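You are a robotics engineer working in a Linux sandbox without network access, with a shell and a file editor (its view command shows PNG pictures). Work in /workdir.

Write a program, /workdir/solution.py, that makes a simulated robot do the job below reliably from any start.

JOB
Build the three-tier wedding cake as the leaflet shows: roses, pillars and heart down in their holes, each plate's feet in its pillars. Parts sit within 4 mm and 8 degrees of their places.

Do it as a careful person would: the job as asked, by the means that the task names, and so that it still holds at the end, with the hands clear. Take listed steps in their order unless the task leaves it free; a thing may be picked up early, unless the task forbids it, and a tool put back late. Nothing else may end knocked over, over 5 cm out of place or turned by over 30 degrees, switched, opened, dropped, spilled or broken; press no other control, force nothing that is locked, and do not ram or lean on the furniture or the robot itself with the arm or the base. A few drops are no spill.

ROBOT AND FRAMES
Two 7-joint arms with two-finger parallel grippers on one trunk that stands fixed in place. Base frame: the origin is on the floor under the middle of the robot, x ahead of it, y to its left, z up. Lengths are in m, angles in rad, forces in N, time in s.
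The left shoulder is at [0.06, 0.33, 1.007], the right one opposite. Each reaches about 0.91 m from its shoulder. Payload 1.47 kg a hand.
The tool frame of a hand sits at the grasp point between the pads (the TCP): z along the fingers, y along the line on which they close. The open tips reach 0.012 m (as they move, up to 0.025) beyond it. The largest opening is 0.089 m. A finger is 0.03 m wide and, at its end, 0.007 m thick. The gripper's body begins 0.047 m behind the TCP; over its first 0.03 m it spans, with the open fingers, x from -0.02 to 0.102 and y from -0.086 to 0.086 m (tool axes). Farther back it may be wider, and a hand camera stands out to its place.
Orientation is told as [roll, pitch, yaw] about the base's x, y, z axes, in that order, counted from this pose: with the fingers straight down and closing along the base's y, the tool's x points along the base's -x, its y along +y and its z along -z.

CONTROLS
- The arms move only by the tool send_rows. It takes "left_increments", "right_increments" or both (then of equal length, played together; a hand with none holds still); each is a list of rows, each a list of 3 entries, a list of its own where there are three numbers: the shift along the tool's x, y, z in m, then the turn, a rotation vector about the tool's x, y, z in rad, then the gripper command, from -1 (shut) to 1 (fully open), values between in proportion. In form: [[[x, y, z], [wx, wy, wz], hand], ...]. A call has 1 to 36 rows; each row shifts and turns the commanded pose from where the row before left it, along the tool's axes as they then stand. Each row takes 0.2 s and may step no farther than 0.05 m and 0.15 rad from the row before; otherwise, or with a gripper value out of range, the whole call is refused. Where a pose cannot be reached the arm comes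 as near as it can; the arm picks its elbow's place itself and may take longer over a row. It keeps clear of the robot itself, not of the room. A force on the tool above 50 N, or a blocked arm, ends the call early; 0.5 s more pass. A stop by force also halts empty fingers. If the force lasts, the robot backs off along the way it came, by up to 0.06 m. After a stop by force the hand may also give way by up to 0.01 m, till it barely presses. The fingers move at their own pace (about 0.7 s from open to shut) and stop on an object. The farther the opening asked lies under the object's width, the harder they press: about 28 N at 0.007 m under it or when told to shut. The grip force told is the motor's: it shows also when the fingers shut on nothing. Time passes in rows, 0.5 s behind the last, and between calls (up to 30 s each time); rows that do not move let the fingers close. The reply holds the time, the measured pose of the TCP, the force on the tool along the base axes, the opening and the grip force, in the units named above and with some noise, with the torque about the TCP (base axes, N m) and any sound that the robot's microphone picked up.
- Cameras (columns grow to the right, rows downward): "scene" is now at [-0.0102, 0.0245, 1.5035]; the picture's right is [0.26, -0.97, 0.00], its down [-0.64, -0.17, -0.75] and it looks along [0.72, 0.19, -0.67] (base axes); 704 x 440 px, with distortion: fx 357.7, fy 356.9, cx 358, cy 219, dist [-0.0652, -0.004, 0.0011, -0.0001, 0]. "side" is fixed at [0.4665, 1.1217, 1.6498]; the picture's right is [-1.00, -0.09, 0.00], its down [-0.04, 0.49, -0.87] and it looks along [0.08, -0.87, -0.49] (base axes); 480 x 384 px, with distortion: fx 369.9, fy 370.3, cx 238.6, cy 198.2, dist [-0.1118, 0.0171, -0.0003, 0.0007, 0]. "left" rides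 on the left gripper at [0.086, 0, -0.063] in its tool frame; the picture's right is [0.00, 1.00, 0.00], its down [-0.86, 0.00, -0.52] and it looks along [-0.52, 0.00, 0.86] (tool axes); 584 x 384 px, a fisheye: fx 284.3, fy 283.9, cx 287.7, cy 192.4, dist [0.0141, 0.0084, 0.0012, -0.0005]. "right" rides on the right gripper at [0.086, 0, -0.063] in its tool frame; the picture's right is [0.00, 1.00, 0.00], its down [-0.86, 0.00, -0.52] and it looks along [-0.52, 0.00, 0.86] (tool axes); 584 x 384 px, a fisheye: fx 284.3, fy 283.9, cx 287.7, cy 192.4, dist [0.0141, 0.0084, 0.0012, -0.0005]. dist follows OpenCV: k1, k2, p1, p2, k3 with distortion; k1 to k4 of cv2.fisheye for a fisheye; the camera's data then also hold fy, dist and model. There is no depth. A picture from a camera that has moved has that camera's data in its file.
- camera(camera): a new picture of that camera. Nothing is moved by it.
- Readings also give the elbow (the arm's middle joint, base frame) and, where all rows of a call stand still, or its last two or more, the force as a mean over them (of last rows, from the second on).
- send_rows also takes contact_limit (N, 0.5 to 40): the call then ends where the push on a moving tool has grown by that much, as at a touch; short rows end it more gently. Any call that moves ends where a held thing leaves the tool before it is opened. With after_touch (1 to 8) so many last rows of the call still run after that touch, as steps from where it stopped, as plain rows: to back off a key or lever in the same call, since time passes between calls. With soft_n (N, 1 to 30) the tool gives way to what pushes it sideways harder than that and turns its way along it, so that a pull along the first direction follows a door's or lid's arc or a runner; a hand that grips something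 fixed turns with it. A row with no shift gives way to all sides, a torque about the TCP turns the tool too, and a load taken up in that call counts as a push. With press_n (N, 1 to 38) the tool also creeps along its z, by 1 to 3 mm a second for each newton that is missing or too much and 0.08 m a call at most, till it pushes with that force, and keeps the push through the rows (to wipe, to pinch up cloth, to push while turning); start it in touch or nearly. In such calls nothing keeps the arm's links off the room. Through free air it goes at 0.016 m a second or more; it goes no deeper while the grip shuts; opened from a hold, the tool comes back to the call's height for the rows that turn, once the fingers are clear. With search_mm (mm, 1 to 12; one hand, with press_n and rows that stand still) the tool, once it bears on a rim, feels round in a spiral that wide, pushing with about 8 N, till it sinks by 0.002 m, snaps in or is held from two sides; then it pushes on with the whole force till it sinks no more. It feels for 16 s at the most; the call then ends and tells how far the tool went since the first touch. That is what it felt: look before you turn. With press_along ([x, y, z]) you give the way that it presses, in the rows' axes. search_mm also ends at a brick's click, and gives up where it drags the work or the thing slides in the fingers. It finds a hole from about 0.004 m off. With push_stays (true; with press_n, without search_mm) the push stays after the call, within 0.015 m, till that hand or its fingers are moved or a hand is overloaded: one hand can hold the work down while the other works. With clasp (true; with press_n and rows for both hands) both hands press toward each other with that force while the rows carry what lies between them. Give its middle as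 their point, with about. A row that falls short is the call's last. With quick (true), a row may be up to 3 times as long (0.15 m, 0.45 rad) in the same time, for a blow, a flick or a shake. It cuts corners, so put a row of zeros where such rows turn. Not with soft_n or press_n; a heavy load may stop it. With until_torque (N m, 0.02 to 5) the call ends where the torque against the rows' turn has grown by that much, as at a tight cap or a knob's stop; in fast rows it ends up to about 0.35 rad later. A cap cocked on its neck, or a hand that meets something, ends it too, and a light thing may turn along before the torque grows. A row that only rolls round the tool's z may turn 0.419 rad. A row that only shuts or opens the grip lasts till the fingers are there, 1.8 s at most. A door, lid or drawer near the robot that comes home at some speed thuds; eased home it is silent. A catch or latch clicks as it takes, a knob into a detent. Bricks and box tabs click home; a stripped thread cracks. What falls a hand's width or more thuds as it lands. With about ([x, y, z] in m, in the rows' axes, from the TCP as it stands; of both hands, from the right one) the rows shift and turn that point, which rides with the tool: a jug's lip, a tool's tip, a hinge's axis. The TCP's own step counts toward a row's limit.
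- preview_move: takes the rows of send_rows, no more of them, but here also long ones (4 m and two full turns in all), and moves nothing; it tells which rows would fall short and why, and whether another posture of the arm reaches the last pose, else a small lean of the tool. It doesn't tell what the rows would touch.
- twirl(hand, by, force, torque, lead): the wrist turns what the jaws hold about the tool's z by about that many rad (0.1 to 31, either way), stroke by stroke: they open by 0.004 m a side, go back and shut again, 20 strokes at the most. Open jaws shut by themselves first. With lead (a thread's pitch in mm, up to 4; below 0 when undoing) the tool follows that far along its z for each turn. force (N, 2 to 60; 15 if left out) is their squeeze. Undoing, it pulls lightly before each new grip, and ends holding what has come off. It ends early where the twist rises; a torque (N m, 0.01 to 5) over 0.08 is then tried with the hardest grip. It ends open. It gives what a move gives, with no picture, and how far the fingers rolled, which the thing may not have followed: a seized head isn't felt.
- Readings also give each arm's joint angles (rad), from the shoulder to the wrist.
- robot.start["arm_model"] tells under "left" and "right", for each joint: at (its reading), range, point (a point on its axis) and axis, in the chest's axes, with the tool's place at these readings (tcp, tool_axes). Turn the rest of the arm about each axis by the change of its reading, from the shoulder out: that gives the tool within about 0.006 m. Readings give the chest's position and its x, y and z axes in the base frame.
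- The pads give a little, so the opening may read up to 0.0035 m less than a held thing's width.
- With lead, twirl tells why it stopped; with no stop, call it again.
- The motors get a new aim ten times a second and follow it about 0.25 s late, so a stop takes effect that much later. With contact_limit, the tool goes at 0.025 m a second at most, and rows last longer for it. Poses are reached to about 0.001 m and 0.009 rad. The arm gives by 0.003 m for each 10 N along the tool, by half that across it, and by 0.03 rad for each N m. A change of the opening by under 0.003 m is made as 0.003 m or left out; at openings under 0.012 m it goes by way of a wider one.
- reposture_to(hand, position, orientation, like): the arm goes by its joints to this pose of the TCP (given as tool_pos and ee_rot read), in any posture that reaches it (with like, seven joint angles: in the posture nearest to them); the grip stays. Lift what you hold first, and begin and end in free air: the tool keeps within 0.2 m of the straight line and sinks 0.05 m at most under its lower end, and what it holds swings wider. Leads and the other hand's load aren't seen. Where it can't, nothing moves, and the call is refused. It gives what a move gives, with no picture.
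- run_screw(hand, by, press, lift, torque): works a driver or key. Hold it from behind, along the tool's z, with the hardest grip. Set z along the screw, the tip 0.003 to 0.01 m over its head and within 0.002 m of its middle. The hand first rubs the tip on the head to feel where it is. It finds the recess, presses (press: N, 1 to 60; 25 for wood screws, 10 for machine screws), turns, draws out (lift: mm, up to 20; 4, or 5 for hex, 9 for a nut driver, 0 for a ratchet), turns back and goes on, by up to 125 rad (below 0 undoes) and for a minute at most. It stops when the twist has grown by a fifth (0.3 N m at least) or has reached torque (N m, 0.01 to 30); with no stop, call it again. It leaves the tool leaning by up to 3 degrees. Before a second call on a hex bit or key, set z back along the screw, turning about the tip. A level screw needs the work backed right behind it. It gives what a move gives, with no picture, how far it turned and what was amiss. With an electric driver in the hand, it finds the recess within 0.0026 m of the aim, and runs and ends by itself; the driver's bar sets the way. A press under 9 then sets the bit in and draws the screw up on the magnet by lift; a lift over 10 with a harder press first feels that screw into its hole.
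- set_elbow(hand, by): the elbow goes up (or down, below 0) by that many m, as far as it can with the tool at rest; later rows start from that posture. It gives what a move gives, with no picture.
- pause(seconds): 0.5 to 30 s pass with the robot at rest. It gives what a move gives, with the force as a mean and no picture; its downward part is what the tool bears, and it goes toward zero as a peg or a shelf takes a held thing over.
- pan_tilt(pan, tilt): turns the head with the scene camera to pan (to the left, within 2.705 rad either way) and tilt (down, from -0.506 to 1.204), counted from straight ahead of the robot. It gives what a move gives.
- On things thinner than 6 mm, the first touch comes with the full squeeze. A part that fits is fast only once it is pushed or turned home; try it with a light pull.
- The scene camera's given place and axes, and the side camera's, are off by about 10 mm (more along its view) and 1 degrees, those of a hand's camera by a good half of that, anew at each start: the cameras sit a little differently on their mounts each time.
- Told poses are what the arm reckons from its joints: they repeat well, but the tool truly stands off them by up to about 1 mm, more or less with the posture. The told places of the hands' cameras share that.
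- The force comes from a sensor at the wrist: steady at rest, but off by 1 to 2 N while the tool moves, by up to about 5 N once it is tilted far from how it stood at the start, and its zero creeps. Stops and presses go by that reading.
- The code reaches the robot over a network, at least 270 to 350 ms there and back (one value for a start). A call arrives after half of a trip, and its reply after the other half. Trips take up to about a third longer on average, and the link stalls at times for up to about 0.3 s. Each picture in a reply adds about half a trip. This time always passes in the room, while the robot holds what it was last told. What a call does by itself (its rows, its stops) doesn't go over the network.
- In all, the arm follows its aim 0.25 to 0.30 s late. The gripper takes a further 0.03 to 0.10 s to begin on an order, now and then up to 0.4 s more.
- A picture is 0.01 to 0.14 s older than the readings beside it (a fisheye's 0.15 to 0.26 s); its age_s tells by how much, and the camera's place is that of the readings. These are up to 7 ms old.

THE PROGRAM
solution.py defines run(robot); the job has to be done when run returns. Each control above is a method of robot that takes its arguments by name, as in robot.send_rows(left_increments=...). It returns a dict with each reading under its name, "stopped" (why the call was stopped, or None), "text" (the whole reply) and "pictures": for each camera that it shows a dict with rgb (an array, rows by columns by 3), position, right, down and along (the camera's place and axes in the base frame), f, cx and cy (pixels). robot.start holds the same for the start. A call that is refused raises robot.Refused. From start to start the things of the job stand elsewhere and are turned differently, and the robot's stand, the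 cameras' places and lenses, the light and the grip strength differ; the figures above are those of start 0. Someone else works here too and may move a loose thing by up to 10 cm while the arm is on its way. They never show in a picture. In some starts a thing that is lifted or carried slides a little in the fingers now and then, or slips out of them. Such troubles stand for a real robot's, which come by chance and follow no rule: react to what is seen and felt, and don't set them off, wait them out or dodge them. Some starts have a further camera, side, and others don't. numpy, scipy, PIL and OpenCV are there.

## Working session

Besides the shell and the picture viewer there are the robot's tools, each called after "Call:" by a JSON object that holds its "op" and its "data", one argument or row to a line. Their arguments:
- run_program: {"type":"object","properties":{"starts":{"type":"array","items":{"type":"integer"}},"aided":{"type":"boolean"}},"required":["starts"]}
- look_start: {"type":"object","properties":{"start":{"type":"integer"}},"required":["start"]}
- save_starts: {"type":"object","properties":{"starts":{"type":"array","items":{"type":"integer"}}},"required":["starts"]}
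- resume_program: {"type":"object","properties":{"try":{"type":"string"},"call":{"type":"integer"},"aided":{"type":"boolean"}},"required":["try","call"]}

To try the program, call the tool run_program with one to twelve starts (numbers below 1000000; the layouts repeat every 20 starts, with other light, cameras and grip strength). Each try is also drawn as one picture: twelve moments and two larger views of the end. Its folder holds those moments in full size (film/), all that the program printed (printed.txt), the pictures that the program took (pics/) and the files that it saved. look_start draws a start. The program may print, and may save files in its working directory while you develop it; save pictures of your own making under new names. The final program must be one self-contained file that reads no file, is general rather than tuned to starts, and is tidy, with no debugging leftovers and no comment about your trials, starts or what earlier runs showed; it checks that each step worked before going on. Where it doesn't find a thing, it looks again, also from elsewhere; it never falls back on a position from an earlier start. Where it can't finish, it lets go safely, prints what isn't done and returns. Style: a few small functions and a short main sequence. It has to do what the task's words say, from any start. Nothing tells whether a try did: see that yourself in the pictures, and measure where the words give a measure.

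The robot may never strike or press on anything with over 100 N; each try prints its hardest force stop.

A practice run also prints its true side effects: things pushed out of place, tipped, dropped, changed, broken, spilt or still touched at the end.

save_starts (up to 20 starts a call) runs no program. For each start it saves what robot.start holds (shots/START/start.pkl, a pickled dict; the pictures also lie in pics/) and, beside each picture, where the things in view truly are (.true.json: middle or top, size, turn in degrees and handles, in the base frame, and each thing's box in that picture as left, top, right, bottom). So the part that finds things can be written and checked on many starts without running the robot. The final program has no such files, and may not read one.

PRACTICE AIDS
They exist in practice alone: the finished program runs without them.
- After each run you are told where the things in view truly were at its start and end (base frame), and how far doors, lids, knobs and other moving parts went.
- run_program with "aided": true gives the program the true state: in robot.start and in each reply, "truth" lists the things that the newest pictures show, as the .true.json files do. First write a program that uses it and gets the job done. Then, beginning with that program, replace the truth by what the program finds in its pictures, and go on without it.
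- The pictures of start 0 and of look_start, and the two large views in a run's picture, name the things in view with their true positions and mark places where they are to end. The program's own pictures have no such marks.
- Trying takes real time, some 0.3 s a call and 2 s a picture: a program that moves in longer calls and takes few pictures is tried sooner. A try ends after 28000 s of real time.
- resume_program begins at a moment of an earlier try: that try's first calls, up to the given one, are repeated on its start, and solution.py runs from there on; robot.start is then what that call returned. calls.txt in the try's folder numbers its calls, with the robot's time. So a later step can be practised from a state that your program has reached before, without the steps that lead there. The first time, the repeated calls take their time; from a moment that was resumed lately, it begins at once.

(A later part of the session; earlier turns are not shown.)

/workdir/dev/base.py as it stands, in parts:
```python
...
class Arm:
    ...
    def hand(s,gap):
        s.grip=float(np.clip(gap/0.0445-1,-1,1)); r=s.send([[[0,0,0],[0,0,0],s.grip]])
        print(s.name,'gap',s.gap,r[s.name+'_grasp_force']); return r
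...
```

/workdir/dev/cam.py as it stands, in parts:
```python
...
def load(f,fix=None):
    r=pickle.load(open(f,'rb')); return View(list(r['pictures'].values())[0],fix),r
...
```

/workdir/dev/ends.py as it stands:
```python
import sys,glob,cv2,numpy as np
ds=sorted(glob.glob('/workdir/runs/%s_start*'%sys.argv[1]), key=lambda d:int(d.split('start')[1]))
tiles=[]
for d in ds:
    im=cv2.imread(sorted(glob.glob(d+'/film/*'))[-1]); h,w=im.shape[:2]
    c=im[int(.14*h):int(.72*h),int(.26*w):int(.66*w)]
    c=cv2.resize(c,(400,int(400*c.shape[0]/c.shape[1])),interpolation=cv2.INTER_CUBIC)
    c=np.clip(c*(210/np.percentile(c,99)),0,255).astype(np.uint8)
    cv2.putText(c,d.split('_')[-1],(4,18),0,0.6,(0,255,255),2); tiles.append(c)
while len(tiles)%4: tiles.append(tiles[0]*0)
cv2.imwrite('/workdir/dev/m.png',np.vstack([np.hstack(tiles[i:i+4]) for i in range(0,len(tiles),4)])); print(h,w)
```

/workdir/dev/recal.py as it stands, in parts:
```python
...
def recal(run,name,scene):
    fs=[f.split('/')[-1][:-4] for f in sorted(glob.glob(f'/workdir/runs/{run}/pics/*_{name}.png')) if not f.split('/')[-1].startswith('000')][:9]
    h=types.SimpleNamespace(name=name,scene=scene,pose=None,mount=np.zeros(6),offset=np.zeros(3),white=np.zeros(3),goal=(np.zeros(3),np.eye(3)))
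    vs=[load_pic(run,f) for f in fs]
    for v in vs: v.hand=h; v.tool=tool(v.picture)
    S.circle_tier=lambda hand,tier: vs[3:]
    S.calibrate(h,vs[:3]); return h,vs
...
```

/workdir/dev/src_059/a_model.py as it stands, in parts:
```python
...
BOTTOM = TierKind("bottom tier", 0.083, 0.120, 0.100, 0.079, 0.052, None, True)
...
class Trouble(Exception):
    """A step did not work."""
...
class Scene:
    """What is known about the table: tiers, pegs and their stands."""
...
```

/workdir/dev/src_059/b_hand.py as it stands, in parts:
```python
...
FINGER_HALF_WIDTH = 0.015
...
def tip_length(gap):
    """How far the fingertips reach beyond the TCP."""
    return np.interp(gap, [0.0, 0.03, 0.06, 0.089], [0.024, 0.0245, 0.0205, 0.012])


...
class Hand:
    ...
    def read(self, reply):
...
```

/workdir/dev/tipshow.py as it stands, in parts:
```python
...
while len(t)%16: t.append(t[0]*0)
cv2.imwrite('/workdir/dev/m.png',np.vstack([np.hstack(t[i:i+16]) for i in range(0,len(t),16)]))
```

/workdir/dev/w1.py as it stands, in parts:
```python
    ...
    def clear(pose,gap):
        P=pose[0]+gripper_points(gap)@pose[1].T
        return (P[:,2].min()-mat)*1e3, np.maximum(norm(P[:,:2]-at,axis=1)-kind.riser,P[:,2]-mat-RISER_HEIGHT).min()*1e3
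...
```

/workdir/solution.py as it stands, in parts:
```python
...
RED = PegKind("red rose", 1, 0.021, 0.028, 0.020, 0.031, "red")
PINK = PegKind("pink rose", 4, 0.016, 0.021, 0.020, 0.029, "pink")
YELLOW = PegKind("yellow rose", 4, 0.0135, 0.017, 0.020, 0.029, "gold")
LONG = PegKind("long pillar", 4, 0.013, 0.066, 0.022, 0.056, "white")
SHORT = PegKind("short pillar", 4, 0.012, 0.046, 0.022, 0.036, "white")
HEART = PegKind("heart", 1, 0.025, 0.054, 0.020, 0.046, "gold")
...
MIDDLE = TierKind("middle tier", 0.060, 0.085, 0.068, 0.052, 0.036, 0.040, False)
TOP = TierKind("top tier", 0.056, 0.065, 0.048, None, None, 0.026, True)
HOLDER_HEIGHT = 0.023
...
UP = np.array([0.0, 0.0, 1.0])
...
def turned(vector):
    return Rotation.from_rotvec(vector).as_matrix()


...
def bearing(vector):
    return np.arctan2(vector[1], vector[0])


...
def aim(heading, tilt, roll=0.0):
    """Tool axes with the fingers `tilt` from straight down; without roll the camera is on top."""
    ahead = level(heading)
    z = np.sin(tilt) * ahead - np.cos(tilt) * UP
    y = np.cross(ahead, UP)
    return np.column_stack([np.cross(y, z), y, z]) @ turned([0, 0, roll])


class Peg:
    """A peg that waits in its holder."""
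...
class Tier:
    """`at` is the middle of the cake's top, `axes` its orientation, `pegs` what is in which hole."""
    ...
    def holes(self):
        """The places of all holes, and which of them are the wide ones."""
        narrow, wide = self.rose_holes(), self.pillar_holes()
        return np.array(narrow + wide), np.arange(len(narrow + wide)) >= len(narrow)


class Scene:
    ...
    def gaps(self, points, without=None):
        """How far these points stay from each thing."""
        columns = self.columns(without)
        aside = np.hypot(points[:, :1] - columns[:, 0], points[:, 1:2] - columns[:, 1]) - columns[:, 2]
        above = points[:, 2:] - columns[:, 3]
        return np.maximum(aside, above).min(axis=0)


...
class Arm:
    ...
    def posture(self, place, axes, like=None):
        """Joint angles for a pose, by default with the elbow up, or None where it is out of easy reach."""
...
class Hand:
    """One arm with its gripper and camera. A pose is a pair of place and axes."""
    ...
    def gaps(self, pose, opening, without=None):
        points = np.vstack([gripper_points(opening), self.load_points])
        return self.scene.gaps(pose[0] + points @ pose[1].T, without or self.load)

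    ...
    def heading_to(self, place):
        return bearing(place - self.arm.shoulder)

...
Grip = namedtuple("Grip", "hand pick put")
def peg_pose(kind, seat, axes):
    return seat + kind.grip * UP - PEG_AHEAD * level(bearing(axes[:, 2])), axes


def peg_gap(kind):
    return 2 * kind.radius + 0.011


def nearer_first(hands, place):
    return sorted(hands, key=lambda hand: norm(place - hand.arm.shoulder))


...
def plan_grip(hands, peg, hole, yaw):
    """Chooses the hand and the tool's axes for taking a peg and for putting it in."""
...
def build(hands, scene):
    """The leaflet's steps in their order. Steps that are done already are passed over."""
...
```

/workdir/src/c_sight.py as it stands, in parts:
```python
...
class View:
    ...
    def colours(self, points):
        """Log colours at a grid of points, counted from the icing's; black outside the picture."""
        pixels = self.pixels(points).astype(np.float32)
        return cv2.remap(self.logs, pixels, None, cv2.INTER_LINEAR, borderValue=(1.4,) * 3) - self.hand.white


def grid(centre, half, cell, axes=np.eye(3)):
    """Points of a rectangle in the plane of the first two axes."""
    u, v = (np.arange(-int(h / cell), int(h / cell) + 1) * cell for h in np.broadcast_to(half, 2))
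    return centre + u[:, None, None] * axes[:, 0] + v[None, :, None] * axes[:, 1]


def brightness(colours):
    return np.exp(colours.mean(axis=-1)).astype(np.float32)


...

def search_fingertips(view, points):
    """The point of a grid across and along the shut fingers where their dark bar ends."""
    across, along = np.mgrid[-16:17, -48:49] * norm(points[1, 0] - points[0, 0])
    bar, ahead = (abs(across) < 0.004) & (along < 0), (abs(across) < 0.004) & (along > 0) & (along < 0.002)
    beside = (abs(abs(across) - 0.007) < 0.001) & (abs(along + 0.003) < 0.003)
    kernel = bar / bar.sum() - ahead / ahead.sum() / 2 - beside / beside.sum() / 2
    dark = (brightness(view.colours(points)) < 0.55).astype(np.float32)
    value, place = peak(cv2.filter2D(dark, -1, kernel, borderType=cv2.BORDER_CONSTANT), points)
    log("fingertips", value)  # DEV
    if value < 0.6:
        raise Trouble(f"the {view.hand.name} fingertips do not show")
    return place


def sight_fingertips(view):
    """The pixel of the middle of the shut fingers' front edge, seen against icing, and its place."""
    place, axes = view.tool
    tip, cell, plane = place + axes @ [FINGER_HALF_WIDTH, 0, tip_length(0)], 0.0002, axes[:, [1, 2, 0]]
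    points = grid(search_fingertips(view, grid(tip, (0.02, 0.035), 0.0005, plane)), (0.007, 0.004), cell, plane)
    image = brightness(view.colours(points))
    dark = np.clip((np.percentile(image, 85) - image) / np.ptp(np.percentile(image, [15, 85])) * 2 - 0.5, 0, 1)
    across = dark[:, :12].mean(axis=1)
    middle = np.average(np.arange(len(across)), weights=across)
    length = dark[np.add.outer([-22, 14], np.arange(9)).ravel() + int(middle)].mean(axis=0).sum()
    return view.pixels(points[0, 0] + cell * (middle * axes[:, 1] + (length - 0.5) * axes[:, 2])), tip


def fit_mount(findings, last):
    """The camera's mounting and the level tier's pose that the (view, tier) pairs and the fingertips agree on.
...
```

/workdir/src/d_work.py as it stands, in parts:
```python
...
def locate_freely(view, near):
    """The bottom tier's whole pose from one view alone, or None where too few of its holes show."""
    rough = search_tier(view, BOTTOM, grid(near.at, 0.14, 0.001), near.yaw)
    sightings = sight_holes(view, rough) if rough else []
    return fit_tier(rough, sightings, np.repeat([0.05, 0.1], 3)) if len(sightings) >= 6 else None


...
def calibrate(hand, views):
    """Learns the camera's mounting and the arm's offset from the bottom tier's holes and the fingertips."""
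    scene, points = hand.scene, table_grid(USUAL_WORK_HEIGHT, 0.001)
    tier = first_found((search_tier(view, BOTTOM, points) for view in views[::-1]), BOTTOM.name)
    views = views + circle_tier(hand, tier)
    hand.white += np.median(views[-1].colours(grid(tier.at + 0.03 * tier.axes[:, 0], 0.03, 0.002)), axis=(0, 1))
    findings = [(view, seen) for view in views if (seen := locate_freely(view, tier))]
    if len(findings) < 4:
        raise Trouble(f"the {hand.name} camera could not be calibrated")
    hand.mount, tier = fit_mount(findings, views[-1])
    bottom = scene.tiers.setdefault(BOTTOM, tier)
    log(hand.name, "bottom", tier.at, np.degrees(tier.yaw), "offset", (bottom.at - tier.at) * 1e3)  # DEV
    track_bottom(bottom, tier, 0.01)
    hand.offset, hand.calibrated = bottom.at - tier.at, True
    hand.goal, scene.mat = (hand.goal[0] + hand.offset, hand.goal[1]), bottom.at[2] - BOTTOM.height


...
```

```bash
cd /workdir; cat > dev/tipcmp.py <<'EOF'
import sys; sys.path.insert(0,'/workdir/dev')
from recal import *
import pickle,json
from multiprocessing import Pool
S.log=lambda *a:0
D=pickle.load(open('/workdir/dev/cal.pkl','rb'))
def job(d):
    sc=Scene(); h,vs=recal(d['run'],d['n'],sc); m=h.mount.copy(); a=sight_fingertips(vs[-1])[0]; h.mount=np.zeros(6); b=sight_fingertips(vs[-1])[0]
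    return '%s %s cached-zero %s fitted-zero %s err %s olderr %s mount %s'%(d['run'],d['n'],d['tips'][0]-b,a-b,(sc.tiers[BOTTOM].at-d['true'])*1e3,(d['at']-d['true'])*1e3,m[:3]*1e3), norm(d['tips'][0]-b), norm(sc.tiers[BOTTOM].at-d['at'])
if __name__=='__main__':
    R=Pool(2).map(job,D)
    for r in sorted(R,key=lambda r:-r[1])[:8]: print(r[0])
    print()
    for r in sorted(R,key=lambda r:-r[2])[:8]: print(r[0])
EOF
python dev/tipcmp.py
```

```text
058_start60014 right cached-zero [-8.45  9.62] fitted-zero [-8.42  9.62] err [-2.01  2.68 -0.02] olderr [ 1.82  1.03 -0.16] mount [-4.27  1.98 11.91]
058_start666699 right cached-zero [-3.77 12.11] fitted-zero [-3.74 12.11] err [-3.29 -1.29 -0.84] olderr [ 1.44 -1.55 -2.34] mount [-0.45 -5.8  10.06]
032_start64 left cached-zero [ 1.63 12.42] fitted-zero [ 1.62 12.4 ] err [-4.18  0.65  0.63] olderr [ 0.31 -0.78 -0.89] mount [-4.22 -5.41  3.44]
038_start88883 left cached-zero [4.43 7.51] fitted-zero [4.44 7.51] err [-2.01 -0.79 -0.01] olderr [ 1.02 -0.31  0.12] mount [4.68 8.35 5.03]
052_start71 right cached-zero [3.02 7.03] fitted-zero [2.98 7.02] err [ 1.87 -2.59 -0.09] olderr [ 2.62 -0.11  0.29] mount [1.12 8.77 8.66]
053_start72 right cached-zero [-0.77  0.99] fitted-zero [-0.79  0.98] err [ 0.19 -0.04 -0.49] olderr [ 0.   -0.01 -0.41] mount [-1.51 -0.29 11.87]
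032_start67 left cached-zero [ 0.93 -0.01] fitted-zero [0.94 0.  ] err [ 1.92 -0.29  0.26] olderr [ 1.35 -0.27 -0.08] mount [-5.23  6.69  8.26]
053_start70 left cached-zero [0.45 0.01] fitted-zero [0.42 0.  ] err [ 0.3  -1.43 -0.22] olderr [ 0.3  -1.17 -0.55] mount [ 1.78 -2.48 12.87]

058_start666699 right cached-zero [-3.77 12.11] fitted-zero [-3.74 12.11] err [-3.29 -1.29 -0.84] olderr [ 1.44 -1.55 -2.34] mount [-0.45 -5.8  10.06]
032_start64 left cached-zero [ 1.63 12.42] fitted-zero [ 1.62 12.4 ] err [-4.18  0.65  0.63] olderr [ 0.31 -0.78 -0.89] mount [-4.22 -5.41  3.44]
058_start60014 right cached-zero [-8.45  9.62] fitted-zero [-8.42  9.62] err [-2.01  2.68 -0.02] olderr [ 1.82  1.03 -0.16] mount [-4.27  1.98 11.91]
038_start88883 left cached-zero [4.43 7.51] fitted-zero [4.44 7.51] err [-2.01 -0.79 -0.01] olderr [ 1.02 -0.31  0.12] mount [4.68 8.35 5.03]
052_start71 right cached-zero [3.02 7.03] fitted-zero [2.98 7.02] err [ 1.87 -2.59 -0.09] olderr [ 2.62 -0.11  0.29] mount [1.12 8.77 8.66]
058_start123450 right cached-zero [0.03 0.02] fitted-zero [0.   0.02] err [-0.79  3.03  2.39] olderr [-2.05  3.11  4.04] mount [-1.66 -3.7   1.  ]
037_start6125 left cached-zero [-0.03  0.  ] fitted-zero [-0.01  0.01] err [2.11 1.32 0.46] olderr [1.18 1.38 2.07] mount [-6.05 -1.61  0.01]
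058_start905312 right cached-zero [0.07 0.  ] fitted-zero [0.07 0.  ] err [ 0.71  0.64 -0.07] olderr [0.03 0.62 1.26] mount [-6.12 -2.37 -7.96]
```

```bash
cd /workdir; cat > dev/tipcmp2.py <<'EOF'
import sys; sys.path.insert(0,'/workdir/dev')
from recal import *
L=[]
S.log=lambda *a:L.append(a)
rows=[]
for run,n in (('058_start60014','right'),('058_start666699','right'),('032_start64','left'),('038_start88883','left'),('052_start71','right')):
    sc=Scene(); h,vs=recal(run,n,sc); m=h.mount.copy(); v=vs[-1]; col=[]
    for mount in (m,np.zeros(6)):
        h.mount=mount; L.clear(); place,axes=v.tool
        tip=place+axes@[FINGER_HALF_WIDTH,0,tip_length(0)]; pts=grid(tip,(0.02,0.035),0.0005,axes[:,[1,2,0]])
        p=search_fingertips(v,pts); im=brightness(v.colours(pts)); im=cv2.cvtColor(np.clip(im*200,0,255).astype(np.uint8),cv2.COLOR_GRAY2BGR)
        i=np.unravel_index(norm(pts-p,axis=-1).argmin(),pts.shape[:2]); im=cv2.resize(im,None,fx=2,fy=2); cv2.circle(im,(int(2*i[1]),int(2*i[0])),3,(0,0,255),-1)
        cv2.putText(im,'%.2f'%L[0][1],(4,14),0,0.5,(0,255,255),1); col.append(im)
    rows.append(np.vstack(col))
cv2.imwrite('/workdir/dev/m.png',np.hstack(rows))
EOF
python dev/tipcmp2.py
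```

```text
(no output)
```

View /workdir/dev/m.png

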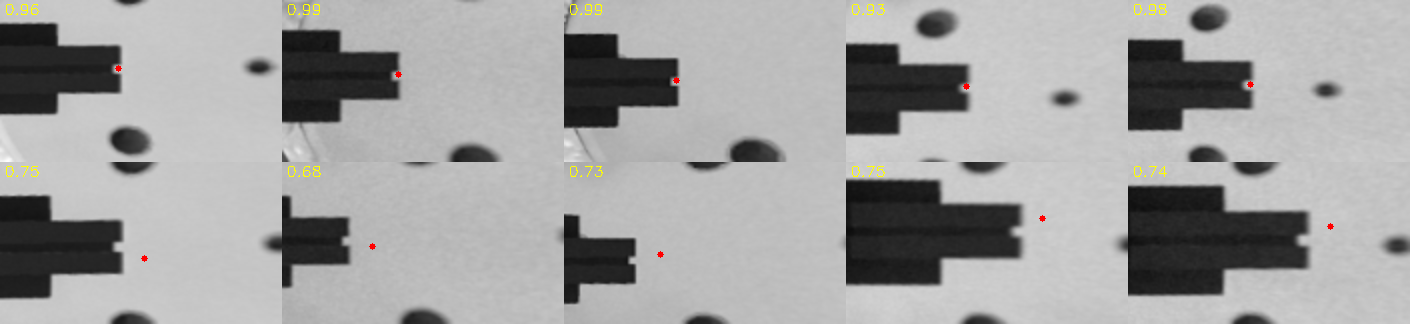

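```bash
cd /workdir; python - <<'EOF'
p='src/c_sight.py'; s=open(p).read()
old=s[s.index('def search_fingertips('):s.index('    dark = (brightness(view.colours(points)) < 0.55)')]
new='''def search_fingertips(view, points):
    """The point of a grid across and along the shut fingers where their dark bar ends."""
    across, along = np.mgrid[-20:21, -48:49] * norm(points[1, 0] - points[0, 0])
    bar = (abs(across) < 0.0045) * (along < 0) * np.exp(along / 0.015)
    ahead = (abs(across) < 0.0045) & (along > 0) & (along < 0.002)
    beside = (abs(abs(across) - 0.008) < 0.0012) & (abs(along + 0.003) < 0.003)
    kernel = bar / bar.sum() - ahead / ahead.sum() / 2 - beside / beside.sum() / 2
'''
s=s.replace(old,new)
s=s.replace("(0.007, 0.004), cell, plane)","(0.009, 0.004), cell, plane)")
open(p,'w').write(s)
p='src/d_work.py'; s=open(p).read()
s=s.replace('''    findings = [(view, seen) for view in views if (seen := locate_freely(view, tier))]
    if len(findings) < 4:
        raise Trouble(f"the {hand.name} camera could not be calibrated")
    hand.mount, tier = fit_mount(findings, views[-1])
''','''    for _ in range(2):  # the fingertips are measured better once the mounting is roughly known
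        findings = [(view, seen) for view in views if (seen := locate_freely(view, tier))]
        if len(findings) < 4:
            raise Trouble(f"the {hand.name} camera could not be calibrated")
        hand.mount, tier = fit_mount(findings, views[-1])
''')
open(p,'w').write(s)
EOF
./mk.sh; cat > dev/tipcmp3.py <<'EOF'
import sys; sys.path.insert(0,'/workdir/dev')
from recal import *
import pickle,json
from multiprocessing import Pool
L=[]
S.log=lambda *a:L.append(a)
D=pickle.load(open('/workdir/dev/cal.pkl','rb'))
def job(d):
    sc=Scene(); h,vs=recal(d['run'],d['n'],sc); m=h.mount.copy(); rng=np.random.default_rng(1); out=[]
    for mount in [m,np.zeros(6)]+[m+rng.normal(size=6)*[.004,.004,.007,.007,.007,.007] for _ in range(6)]:
        h.mount=mount; L.clear()
        try: out.append((norm(sight_fingertips(vs[-1])[0]-d['tips'][0]),L[0][1]))
        except Trouble: out.append((99,L[0][1]))
    return out
if __name__=='__main__':
    R=np.array(Pool(2).map(job,D)); print('px err max',R[...,0].max(0),'median',np.median(R[...,0],0)); print('score min',R[...,1].min(0))
EOF
python dev/tipcmp3.py; python dev/recal_all.py
```

```text
1378 solution.py
px err max [0.08 0.13 0.12 0.08 0.1  0.17 0.07 0.13] median [0.02 0.05 0.06 0.03 0.02 0.09 0.03 0.05]
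score min [0.96 0.81 0.97 0.96 0.96 0.96 0.95 0.95]
left mean [ 1.18 -0.01 -0.03  9.    0.54  1.75 -0.26 -0.91  1.33 -0.05  0.01 -0.1 ] 
 sd [0.76 0.81 0.54 0.   0.08 0.43 3.71 4.06 5.69 0.34 0.35 0.31] 
 min [  0.09  -1.64  -1.28   9.     0.37   1.09  -7.68  -9.58 -10.08  -0.63  -0.92  -0.84] 
 max [ 3.41  2.18  0.85  9.    0.72  2.78  8.16  6.69 13.91  0.81  1.02  0.65]
right mean [ 1.2   0.59 -0.49  8.35  0.62  2.12 -1.18 -1.08 -0.39 -0.08 -0.    0.06] 
 sd [0.94 1.06 0.83 0.48 0.13 0.66 2.82 3.46 7.64 0.37 0.43 0.28] 
 min [ -0.79  -2.07  -2.65   8.     0.39   1.09  -7.31  -9.46 -14.78  -0.74  -0.69  -0.47] 
 max [ 3.97  3.01  2.4   9.    0.92  3.23  6.32  6.54 15.88  0.81  1.32  0.7 ]
offset sd [0.72 1.15 0.97] max [1.65 4.32 2.89] xy max 4.522110912055119
```

Call:
{"op": "run_program", "data": {
  "starts": [123450,666699,6125]
}}

```text
start 123450: the program ran to its end; ended at 781 s after 464 calls; force stops 0; side effects: none; picture: runs/060_start123450/film.png
truly, at the start (base frame, m): bottom cake tier middle [0.781, 0.055, 0.779], turned -89.0 degrees; pink sugar rose middle [0.637, -0.353, 0.762], turned -89.0 degrees; pink sugar rose middle [0.636, -0.293, 0.762], turned -89.0 degrees; pink sugar rose middle [0.636, -0.233, 0.762], turned -89.0 degrees; pink sugar rose middle [0.635, -0.173, 0.762], turned -89.0 degrees; large red sugar rose middle [0.634, -0.113, 0.765], turned -89.0 degrees; long pillar middle [0.683, 0.228, 0.783], turned -89.0 degrees; long pillar middle [0.682, 0.29, 0.783], turned -89.0 degrees; long pillar middle [0.681, 0.352, 0.783], turned -89.0 degrees; long pillar middle [0.68, 0.414, 0.783], turned -89.0 degrees; middle cake tier middle [0.822, 0.32, 0.79], turned -89.0 degrees; small yellow sugar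 rose middle [0.707, -0.352, 0.76], turned -89.0 degrees; small yellow sugar rose middle [0.706, -0.292, 0.76], turned -89.0 degrees; small yellow sugar rose middle [0.706, -0.232, 0.76], turned -89.0 degrees; small yellow sugar rose middle [0.705, -0.172, 0.76], turned -89.0 degrees; short pillar middle [0.618, 0.227, 0.773], turned -89.0 degrees
truly, at the end (base frame, m): bottom cake tier middle [0.781, 0.055, 0.779], turned -89.0 degrees; pink sugar rose middle [0.702, 0.054, 0.822], turned -56.0 degrees; pink sugar rose middle [0.782, -0.025, 0.822], turned -69.0 degrees; pink sugar rose middle [0.78, 0.134, 0.822], turned -66.0 degrees; pink sugar rose middle [0.861, 0.055, 0.822], turned -78.0 degrees; large red sugar rose middle [0.781, 0.055, 0.825], turned -81.0 degrees; long pillar middle [0.819, 0.018, 0.843], turned -102.0 degrees; long pillar middle [0.818, 0.092, 0.843], turned -121.0 degrees; long pillar middle [0.745, 0.017, 0.843], turned -116.0 degrees; long pillar middle [0.744, 0.091, 0.843], turned -118.0 degrees; middle cake tier middle [0.782, 0.054, 0.913], turned -89.0 degrees; small yellow sugar rose middle [0.73, 0.053, 0.945], turned -57.0 degrees; small yellow sugar rose middle [0.783, 0.003, 0.945], turned -68.0 degrees; small yellow sugar rose middle [0.781, 0.107, 0.945], turned -70.0 degrees; small yellow sugar rose middle [0.833, 0.056, 0.945], turned -88.0 degrees; short pillar middle [0.808, 0.029, 0.958], turned -66.0 degrees
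The cake is built.

start 666699: the program ran to its end; ended at 752 s after 452 calls; force stops 0; side effects: none; picture: runs/060_start666699/film.png
truly, at the start (base frame, m): bottom cake tier middle [0.774, 0.04, 0.779], turned -90.0 degrees; pink sugar rose middle [0.622, -0.364, 0.762], turned -90.0 degrees; pink sugar rose middle [0.622, -0.304, 0.762], turned -90.0 degrees; pink sugar rose middle [0.623, -0.244, 0.762], turned -90.0 degrees; pink sugar rose middle [0.623, -0.184, 0.762], turned -90.0 degrees; large red sugar rose middle [0.623, -0.124, 0.765], turned -90.0 degrees; long pillar middle [0.68, 0.216, 0.783], turned -90.0 degrees; long pillar middle [0.681, 0.278, 0.783], turned -90.0 degrees; long pillar middle [0.681, 0.34, 0.783], turned -90.0 degrees; long pillar middle [0.681, 0.402, 0.783], turned -90.0 degrees; middle cake tier middle [0.821, 0.305, 0.79], turned -90.0 degrees; small yellow sugar rose middle [0.692, -0.365, 0.76], turned -90.0 degrees; small yellow sugar rose middle [0.692, -0.305, 0.76], turned -90.0 degrees; small yellow sugar rose middle [0.693, -0.245, 0.76], turned -90.0 degrees; small yellow sugar rose middle [0.693, -0.185, 0.76], turned -90.0 degrees; short pillar middle [0.615, 0.216, 0.773], turned -90.0 degrees
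truly, at the end (base frame, m): bottom cake tier middle [0.774, 0.04, 0.779], turned -90.0 degrees; pink sugar rose middle [0.696, 0.041, 0.822], turned -57.0 degrees; pink sugar rose middle [0.774, -0.039, 0.822], turned -71.0 degrees; pink sugar rose middle [0.774, 0.12, 0.822], turned -67.0 degrees; pink sugar rose middle [0.854, 0.04, 0.822], turned -86.0 degrees; large red sugar rose middle [0.775, 0.041, 0.825], turned -83.0 degrees; long pillar middle [0.811, 0.003, 0.843], turned -121.0 degrees; long pillar middle [0.812, 0.076, 0.843], turned -98.0 degrees; long pillar middle [0.738, 0.003, 0.843], turned -117.0 degrees; long pillar middle [0.738, 0.077, 0.843], turned -119.0 degrees; middle cake tier middle [0.775, 0.04, 0.913], turned -89.0 degrees; small yellow sugar rose middle [0.723, 0.039, 0.945], turned -57.0 degrees; small yellow sugar rose middle [0.776, -0.011, 0.945], turned -67.0 degrees; small yellow sugar rose middle [0.775, 0.093, 0.945], turned -67.0 degrees; short pillar middle [0.801, 0.014, 0.958], turned -82.0 degrees; short pillar middle [0.801, 0.065, 0.958], turned -96.0 degrees
The cake is built.

start 6125: the program ran to its end; ended at 773 s after 460 calls; force stops 0; side effects: none; picture: runs/060_start6125/film.png
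truly, at the start (base frame, m): bottom cake tier middle [0.777, 0.035, 0.779], turned -90.0 degrees; pink sugar rose middle [0.627, -0.37, 0.762], turned -90.0 degrees; pink sugar rose middle [0.627, -0.31, 0.762], turned -90.0 degrees; pink sugar rose middle [0.627, -0.25, 0.762], turned -90.0 degrees; pink sugar rose middle [0.627, -0.19, 0.762], turned -90.0 degrees; large red sugar rose middle [0.627, -0.13, 0.765], turned -90.0 degrees; long pillar middle [0.682, 0.21, 0.783], turned -90.0 degrees; long pillar middle [0.682, 0.272, 0.783], turned -90.0 degrees; long pillar middle [0.682, 0.334, 0.783], turned -90.0 degrees; long pillar middle [0.682, 0.396, 0.783], turned -90.0 degrees; middle cake tier middle [0.822, 0.3, 0.79], turned -90.0 degrees; small yellow sugar rose middle [0.697, -0.37, 0.76], turned -90.0 degrees; small yellow sugar rose middle [0.697, -0.31, 0.76], turned -90.0 degrees; small yellow sugar rose middle [0.697, -0.25, 0.76], turned -90.0 degrees; small yellow sugar rose middle [0.697, -0.19, 0.76], turned -90.0 degrees; short pillar middle [0.617, 0.21, 0.773], turned -90.0 degrees
truly, at the end (base frame, m): bottom cake tier middle [0.777, 0.035, 0.779], turned -90.0 degrees; pink sugar rose middle [0.698, 0.035, 0.822], turned -56.0 degrees; pink sugar rose middle [0.777, -0.044, 0.822], turned -71.0 degrees; pink sugar rose middle [0.778, 0.114, 0.822], turned -67.0 degrees; pink sugar rose middle [0.857, 0.035, 0.822], turned -80.0 degrees; large red sugar rose middle [0.777, 0.035, 0.825], turned -82.0 degrees; long pillar middle [0.814, -0.002, 0.843], turned -115.0 degrees; long pillar middle [0.814, 0.072, 0.843], turned -110.0 degrees; long pillar middle [0.74, -0.002, 0.843], turned -116.0 degrees; long pillar middle [0.741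, 0.072, 0.843], turned -116.0 degrees; middle cake tier middle [0.778, 0.036, 0.913], turned -91.0 degrees; small yellow sugar rose middle [0.726, 0.037, 0.945], turned -56.0 degrees; small yellow sugar rose middle [0.777, -0.016, 0.945], turned -69.0 degrees; small yellow sugar rose middle [0.778, 0.088, 0.945], turned -68.0 degrees; short pillar middle [0.803, 0.01, 0.958], turned -74.0 degrees; short pillar middle [0.804, 0.061, 0.958], turned -96.0 degrees
The cake is built.
```

```bash
cd /workdir; for d in runs/060_*; do echo $d; cat $d/printed.txt; grep -E "mount|bottom \[|TROUBLE|NOTE|tier error|tier down|route falls|REFUSED" $d/log.txt | cut -c1-170; done; grep -E "^=== peg|^plan" runs/060_start123450/log.txt | cut -c1-150; python dev/ends.py 060
```

```text
runs/060_start123450
The cake is built.
left mount [ 1.0319 -0.3921 -1.9882  0.3234 -3.9315 -4.8217] n 9 rms 0.5591 max 1.9804
left mount [ 1.0117 -0.3901 -1.9753  0.334  -3.9265 -4.8326] n 9 rms 0.5584 max 1.9901
left bottom [0.7817 0.0535 0.8218] 0.8268 offset [0. 0. 0.]
right mount [-1.1849 -3.7941  0.944  -5.354  -2.6603 -3.19  ] n 8 rms 0.9984 max 4.0657
right mount [-1.2004 -3.7903  0.9773 -5.36   -2.68   -3.22  ] n 8 rms 0.9989 max 4.0464
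right bottom [0.7802 0.0579 0.8235] 1.057 offset [ 1.4193 -4.4525 -1.7465]
tier down -1.7541
tier error [ 0.7022 -0.6314 -1.4915]
tier down 0.3516
tier error [ 0.0062 -0.4281  0.    ]
runs/060_start6125
The cake is built.
left mount [-6.3497 -0.641   0.1774 -9.3738  6.1366 -6.0789] n 9 rms 0.5807 max 1.5299
left mount [-6.3471 -0.6469  0.1876 -9.428   6.1442 -6.1603] n 9 rms 0.5776 max 1.5464
left bottom [0.7784 0.0366 0.8211] 0.1241 offset [0. 0. 0.]
right mount [-3.8341 -4.8148  1.4569 -2.6206  0.7105 -1.5309] n 8 rms 0.5219 max 2.0689
right mount [-3.8419 -4.8181  1.4523 -2.6288  0.7394 -1.5004] n 8 rms 0.5237 max 2.1122
right bottom [0.7771 0.0357 0.8216] 0.0887 offset [ 1.3005  0.961  -0.571 ]
tier down -1.0826
tier error [-0.5719  0.0072 -0.9428]
tier down -2.1649
tier error [-0.0109  0.3907 -0.    ]
runs/060_start666699
The cake is built.
left mount [ 2.1067  2.6911  0.3194  0.1951 -5.0906 -5.3252] n 9 rms 0.3327 max 0.9639
left mount [ 2.0825  2.6884  0.3071  0.2002 -5.1387 -5.3553] n 9 rms 0.3363 max 0.986
left bottom [0.7755 0.0388 0.8213] -0.4033 offset [0. 0. 0.]
right mount [-0.1276 -9.8118 13.6725  7.7626 -1.9379  7.983 ] n 8 rms 0.7029 max 2.7345
right mount [-0.1156 -9.8147 13.6814  7.7703 -1.9281  8.0229] n 8 rms 0.7039 max 2.7363
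right bottom [0.7758 0.0398 0.8189] -0.3806 offset [-0.2864 -0.9847  2.3709]
tier down -1.7963
tier error [-0.473  -0.7551 -1.1241]
tier down -1.7638
tier error [-0.4601 -0.0736 -0.0001]
=== peg pink rose [ 0.6355 -0.177   0.7618] -> [0.8606 0.0546 0.8218]
plan right [57.     14.9031 25.6661] 0.398 0.398
=== peg pink rose [ 0.6355 -0.2325  0.7618] -> [0.7805 0.1325 0.8218]
plan right [57.      9.6335 32.6997] 0.398 0.398
=== peg red rose [ 0.6355 -0.117   0.7618] -> [0.7817 0.0535 0.8218]
plan right [57.     20.3223 27.9926] 0.1253 0.1253
=== peg pink rose [ 0.6385 -0.297   0.7618] -> [ 0.7828 -0.0255  0.8218]
plan right [57.      3.2856 22.8531] 0.398 0.398
=== peg pink rose [ 0.6385 -0.3525  0.7618] -> [0.7027 0.0523 0.8218]
plan right [57.     -2.2043 30.7561] 0.398 0.398
=== peg long pillar [0.6835 0.2265 0.7618] -> [0.8189 0.0173 0.8218]
plan left [ 57.      -9.4055 -22.382 ] 0.0 0.0
=== peg long pillar [0.682  0.2895 0.7618] -> [0.8179 0.0908 0.8218]
plan left [ 57.       2.2949 -17.5029] 0.1047 0.0
=== peg long pillar [0.682  0.351  0.7618] -> [0.7454 0.0162 0.8218]
plan left [ 57.       1.9544 -24.5856] 0.0 0.0098
=== peg long pillar [0.6805 0.4125 0.7618] -> [0.7444 0.0897 0.8218]
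plan left [ 57.       7.5942 -19.3304] 0.0 0.0
=== peg yellow rose [ 0.7045 -0.1725  0.7618] -> [0.8337 0.0536 0.9478]
plan right [57.     25.7466 26.3758] 0.6437 0.4343
=== peg yellow rose [ 0.706  -0.231   0.7618] -> [0.7807 0.1045 0.9478]
plan right [57.      8.7292 31.0916] 0.4343 0.4343
=== peg yellow rose [ 0.709  -0.2925  0.7618] -> [0.7828 0.0006 0.9478]
plan right [57.      3.3255 24.5852] 0.4343 0.4343
=== peg yellow rose [ 0.7105 -0.3525  0.7618] -> [0.7298 0.0515 0.9478]
plan right [57.     -1.9606 29.6745] 0.4343 0.4343
=== peg short pillar [0.619  0.2265 0.7618] -> [0.8077 0.0276 0.9478]
plan left [ 57.     -10.468    1.9938] 0.0 0.5018
=== peg short pillar [0.6175 0.288  0.7618] -> [0.8067 0.0785 0.9478]
plan left [ 57.      -4.2857 -18.5991] 0.0478 0.2306
=== peg short pillar [0.6175 0.351  0.7618] -> [0.7568 0.0266 0.9478]
plan left [ 57.       2.1803 -35.5142] 0.0 0.2094
=== peg short pillar [0.616  0.4125 0.7618] -> [0.7558 0.0775 0.9478]
plan left [57.      8.4631 -1.9292] 0.0 0.6584
=== peg heart [ 0.703  -0.114   0.7618] -> [0.7818 0.053  1.0498]
plan right [57.      0.      1.0708] 0.3243 0.4693
400 640
```

View /workdir/runs/060_start123450/film.png

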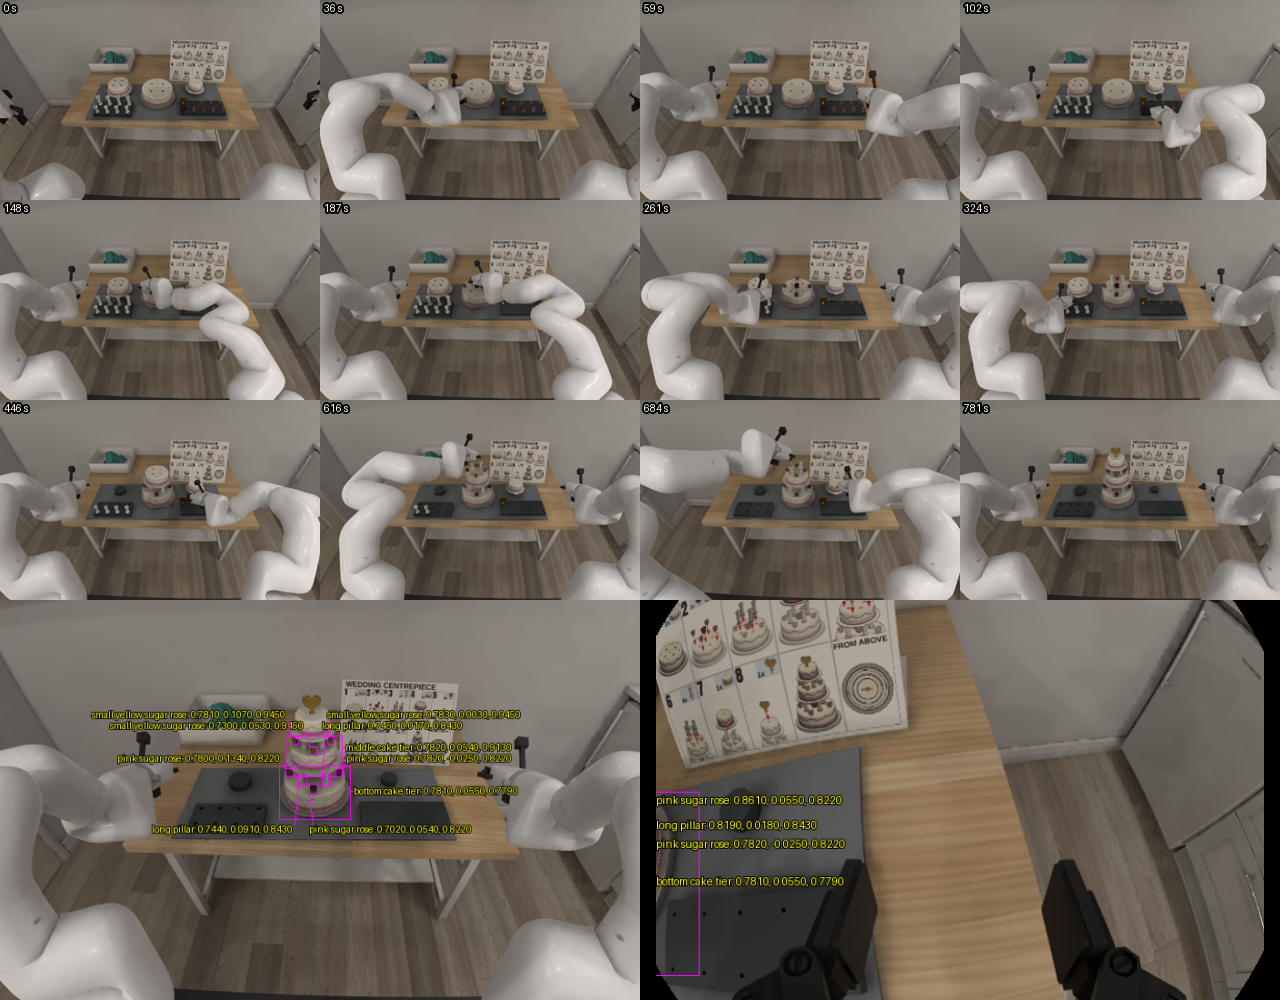

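```bash
cd /workdir; ls shots; python - <<'EOF'
import json,glob
d=json.load(open(glob.glob('/workdir/shots/3/pics/*scene*.true.json')[0]))
print(d.keys())
for t in d['things']: print({k:v for k,v in t.items() if k not in('box',)})
EOF
ls dev
```

```text
0
1
10
11
12
13
14
15
16
17
18
19
2
3
4
5
6
7
8
9
dict_keys(['time_s', 'things'])
{'name': 'bottom cake tier', 'centre': [0.776, 0.03, 0.779], 'size': [0.24, 0.24, 0.083], 'yaw': -92.0, 'tilt': 0, 'foot_top_z': [0.738, 0.821]}
{'name': 'pink sugar rose', 'centre': [0.614, -0.37, 0.762], 'size': [0.032, 0.032, 0.041], 'yaw': -92.0, 'tilt': 0, 'foot_top_z': [0.741, 0.782]}
{'name': 'pink sugar rose', 'centre': [0.615, -0.31, 0.762], 'size': [0.032, 0.032, 0.041], 'yaw': -92.0, 'tilt': 0, 'foot_top_z': [0.741, 0.782]}
{'name': 'pink sugar rose', 'centre': [0.617, -0.25, 0.762], 'size': [0.032, 0.032, 0.041], 'yaw': -92.0, 'tilt': 0, 'foot_top_z': [0.741, 0.782]}
{'name': 'pink sugar rose', 'centre': [0.619, -0.19, 0.762], 'size': [0.032, 0.032, 0.041], 'yaw': -92.0, 'tilt': 0, 'foot_top_z': [0.741, 0.782]}
{'name': 'large red sugar rose', 'centre': [0.621, -0.13, 0.765], 'size': [0.042, 0.042, 0.048], 'yaw': -92.0, 'tilt': 0, 'foot_top_z': [0.741, 0.789]}
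{'name': 'long pillar', 'centre': [0.686, 0.208, 0.783], 'size': [0.026, 0.026, 0.088], 'yaw': -92.0, 'tilt': 0, 'foot_top_z': [0.739, 0.827]}
{'name': 'long pillar', 'centre': [0.688, 0.27, 0.783], 'size': [0.026, 0.026, 0.088], 'yaw': -92.0, 'tilt': 0, 'foot_top_z': [0.739, 0.827]}
{'name': 'long pillar', 'centre': [0.69, 0.332, 0.783], 'size': [0.026, 0.026, 0.088], 'yaw': -92.0, 'tilt': 0, 'foot_top_z': [0.739, 0.827]}
{'name': 'long pillar', 'centre': [0.692, 0.394, 0.783], 'size': [0.026, 0.026, 0.088], 'yaw': -92.0, 'tilt': 0, 'foot_top_z': [0.739, 0.827]}
{'name': 'middle cake tier', 'centre': [0.829, 0.294, 0.79], 'size': [0.172, 0.172, 0.066], 'yaw': -92.0, 'tilt': 0, 'foot_top_z': [0.757, 0.823]}
{'name': 'small yellow sugar rose', 'centre': [0.684, -0.372, 0.76], 'size': [0.027, 0.027, 0.038], 'yaw': -92.0, 'tilt': 0, 'foot_top_z': [0.741, 0.778]}
{'name': 'small yellow sugar rose', 'centre': [0.685, -0.312, 0.76], 'size': [0.027, 0.027, 0.038], 'yaw': -92.0, 'tilt': 0, 'foot_top_z': [0.741, 0.778]}
{'name': 'small yellow sugar rose', 'centre': [0.687, -0.252, 0.76], 'size': [0.027, 0.027, 0.038], 'yaw': -92.0, 'tilt': 0, 'foot_top_z': [0.741, 0.778]}
{'name': 'small yellow sugar rose', 'centre': [0.689, -0.192, 0.76], 'size': [0.027, 0.027, 0.038], 'yaw': -92.0, 'tilt': 0, 'foot_top_z': [0.741, 0.778]}
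{'name': 'short pillar', 'centre': [0.621, 0.21, 0.773], 'size': [0.024, 0.024, 0.068], 'yaw': -92.0, 'tilt': 0, 'foot_top_z': [0.739, 0.807]}
base.py
bite.py
bites.py
cache.py
cal.pkl
calfit.py
cam.py
ends.py
final_a.py
final_b.py
fix18l.npy
fix18r.npy
lg.sh
m.png
m1.png
m2.png
measure.py
mont.py
off.py
off2.py
pic.py
plan.py
probe1.py
probes.py
q5.py
recal.py
recal_all.py
regrip.py
res.py
resid.py
sc.py
show.py
slide.py
src_025
src_031
src_037
src_058
src_059
sum.py
t.py
t1.py
t10.py
t11.py
t12.py
t13.py
t14.py
t15.py
t2.py
t3.py
t4.py
t5.py
t6.py
t7.py
t8.py
t9.py
tipcmp.py
tipcmp2.py
tipcmp3.py
tips.py
tipshow.py
tipstat.pkl
tipstat.py
tl.sh
u1.py
u2.py
u3.py
w1.py
w2.py
w3.py
w4.py
w5.py
x12_solution.py
```

```bash
cd /workdir; cat > dev/common.py <<'EOF'
import sys,glob,json,pickle,types,numpy as np
sys.path.insert(0,'/workdir')
import solution as S
from solution import *
from multiprocessing import Pool
S.log=lambda *a:0
np.set_printoptions(precision=1,suppress=True,linewidth=220)
def make(lay):
    T=json.load(open(glob.glob('/workdir/shots/%d/pics/*scene*.true.json'%lay)[0]))['things']
    start=pickle.load(open('/workdir/shots/%d/start.pkl'%lay,'rb')); sc=Scene(); sc.mat=0.7382
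    g=lambda n:[np.array(t['centre']) for t in T if n in t['name']]
    b=g('bottom')[0]; yaw=radians([t['yaw'] for t in T][0]+90); R=turned(yaw*UP)
    sc.tiers[BOTTOM]=Tier(BOTTOM,[*b[:2],0.8212],yaw)
    sc.tiers[MIDDLE]=Tier(MIDDLE,[*g('middle')[0][:2],sc.mat+.025+.06],yaw)
    sc.tiers[TOP]=Tier(TOP,np.r_[(b+R@[0.045,-0.235,0])[:2],sc.mat+.025+.056],yaw)
    seat=sc.mat+HOLDER_HEIGHT; off=R@[-0.065,0,0]
    for k,ps in ((RED,g('red')),(PINK,g('pink')),(YELLOW,g('yellow')),(LONG,g('long')),(SHORT,[p+off for p in g('long')]),(HEART,[g('red')[0]+R@[.07,0,0]])):
        sc.pegs+=[Peg(k,[*p[:2],seat]) for p in ps]
    sc.pegs[-1].yaw=yaw
    sc.stands=[(*t.at[:2],t.kind.riser,sc.mat+.025) for t in sc.tiers.values() if not t.placed]+[(*p.at[:2],.038,seat) for p in sc.pegs]
    rb=types.SimpleNamespace(start=start); return [Hand(rb,n,sc) for n in('left','right')],sc
def common(hands,peg,hole,yaw):
    if peg.kind is HEART: return plan_grip(hands,peg,hole,yaw)
    for hand in nearer_first(hands,peg.at):
        for tilt in radians((57,52,62,47)):
            opts=[]
            for h in radians(np.arange(-60,61,3)):
                ax=aim(h,tilt); poses=[peg_pose(peg.kind,s,ax) for s in(peg.at,hole)]
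                gs=[hand.gaps(p,peg_gap(peg.kind),peg) for p in poses]
                if min(g.min() for g in gs)>0.001:
                    opts.append((sum(np.clip(.008-g,0,None).max(initial=0,where=g>.0032)*100 for g in gs)+max(abs(h-hand.heading_to(s)) for s in(peg.at,hole)),ax,poses))
            opts.sort(key=lambda o:o[0])
            for c,ax,poses in opts[:6]:
                if all(hand.arm.posture(*p) is not None for p in poses): return Grip(hand,ax,ax)
    return None
def job(lay):
    hands,sc=make(lay); rows=[]
    def place(hands,peg,tier,number):
        hole=tier.holes()[0][number]; r=[]
        for f in(plan_grip,common):
            G=f(hands,peg,hole,tier.yaw)
            if G is None: r+=[np.nan]*7; continue
            gp=lambda s,a:np.sort(G.hand.gaps(peg_pose(peg.kind,s,a),peg_gap(peg.kind),peg))[:2]*1e3
            r+=[np.degrees(bearing(G.pick[:,2])),np.degrees(bearing(G.put[:,2])),np.degrees(np.arccos(-G.pick[2,2])),*gp(peg.at,G.pick),*gp(hole,G.put)]
        rows.append((peg.kind.name,r)); sc.pegs.remove(peg); tier.pegs[number]=peg.kind
    def ptier(hands,tier,below,pillar):
        tier.at=below.at+(pillar.height+tier.kind.height)*UP; tier.placed=tier.handled=True
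    S.place_peg,S.place_tier,S.checkpoint=place,ptier,lambda *a:0
    S.build(hands,sc); return rows
if __name__=='__main__':
    R=Pool(2).map(job,range(20)); A=np.array([[r for _,r in rows] for rows in R])
    print('          pick put tilt gapsPick gapsPut (now | common); medians, then mins of the gaps')
    for i,(n,_) in enumerate(R[0]): print('%-13s'%n,np.nanmedian(A[:,i,:7],0),'|',np.nanmedian(A[:,i,7:],0),'| min now',A[:,i,[3,5]].min(0),'common',np.nanmin(A[:,i,[10,12]],0),'none',np.isnan(A[:,i,7]).sum())
EOF
grep -h "^tiers" runs/060_*/log.txt; time python dev/common.py
```

```text
tiers [0.7817 0.0535 0.8218] [0.8235 0.3195 0.8238] [ 0.8446 -0.2056  0.8198]
tiers [0.7784 0.0366 0.8211] [0.8231 0.3008 0.8231] [ 0.8382 -0.2234  0.8191]
tiers [0.7755 0.0388 0.8213] [0.8217 0.3041 0.8233] [ 0.8333 -0.2218  0.8193]
          pick put tilt gapsPick gapsPut (now | common); medians, then mins of the gaps
pink rose     [14.1 24.7 57.   1.5  4.   4.  68.9] | [18.  18.  57.   1.5  4.   4.  69. ] | min now [1.5 4. ] common [1.5 4. ] none 0
pink rose     [ 8.3 31.8 57.   4.   4.   4.  50.1] | [21.  21.  57.   1.5  4.   4.  40. ] | min now [1.5 4. ] common [1.5 4. ] none 0
red rose      [19.6 27.1 57.   6.7  6.7  6.7 26.3] | [24.  24.  57.   6.7  6.7  6.7 25.5] | min now [6.7 6.7] common [6.7 6.7] none 0
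pink rose     [ 2.3 21.9 57.   4.   4.   4.  23. ] | [12.  12.  57.   1.6  4.   4.  19.7] | min now [4. 4.] common [1.5 4. ] none 0
pink rose     [-3.7 29.8 57.   4.   4.   4.  32.3] | [12.  12.  57.   4.   4.   4.  39.8] | min now [4. 4.] common [4. 4.] none 0
long pillar   [  0.7 -23.6  57.    8.3  14.5  14.8  16.7] | [-9.  -9.  57.   2.  14.5 10.9 16.7] | min now [ 1.1 14.8] common [1.1 9.7] none 0
long pillar   [  0.5 -18.8  57.    8.3  14.5   9.7  21.8] | [-9.  -9.  57.   1.7 14.5  9.7 16.7] | min now [1.2 9.7] common [1.1 9.7] none 0
long pillar   [  0.6 -25.9  57.    8.3  14.5   7.9  21.8] | [-9.  -9.  57.   1.7 14.5 11.  21.3] | min now [7.7 7.4] common [ 1.1 11. ] none 0
long pillar   [  6.3 -20.6  57.   14.5  15.   16.7  17.1] | [-6.  -6.  57.  14.5 14.5 14.3 16.7] | min now [14.5 16.6] common [14.5 13.3] none 0
yellow rose   [18.3 25.4 57.   1.4  3.7  3.7 55.7] | [18.  18.  57.   1.8  3.7  3.7 55.7] | min now [1.  3.7] common [1.3 3.7] none 0
yellow rose   [ 7.4 30.2 57.   3.7  3.7  3.7 25.7] | [18.  18.  57.   3.7  3.7  3.7 28. ] | min now [3.7 3.7] common [3.7 3.7] none 0
yellow rose   [ 2.  23.7 57.   3.7  3.7  3.7 38.3] | [12.  12.  57.   3.7  3.7  3.7 33.9] | min now [3.7 3.7] common [3.7 3.7] none 0
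yellow rose   [-3.4 28.8 57.   3.7  3.7  3.7 25.9] | [12.  12.  57.   3.7  3.7  3.7 29.1] | min now [3.7 3.7] common [3.7 3.7] none 0
short pillar  [-11.2   0.8  57.    2.1  10.4   2.5   7.3] | [ 0.   0.  57.   8.1 10.4  2.4  7.2] | min now [1.3 1.7] common [8.1 1.9] none 0
short pillar  [-10.4 -19.8  57.    2.3  10.4   5.7   6.8] | [-12.  -12.   57.    1.7  10.4   5.7   5.8] | min now [1.4 5.7] common [1.2 5.7] none 0
short pillar  [  0.7 -36.2  57.    8.1  10.4   8.8  10.4] | [-12.  -12.   57.    1.7  10.4   5.7  10.2] | min now [8.1 7.1] common [1.3 5.7] none 0
short pillar  [ 7.  -3.2 57.  10.4 10.4  1.8  4.7] | [ 0.   0.  57.  10.4 10.4  2.5  5.1] | min now [10.4  1. ] common [10.4  2.1] none 0
heart         [ 0.   0.  57.  22.4 22.4 22.4 70.4] | [ 0.   0.  57.  22.4 22.4 22.4 70.4] | min now [22.4 22.4] common [22.4 22.4] none 0
real	0m33.419s
user	0m58.890s
sys	0m1.814s
```

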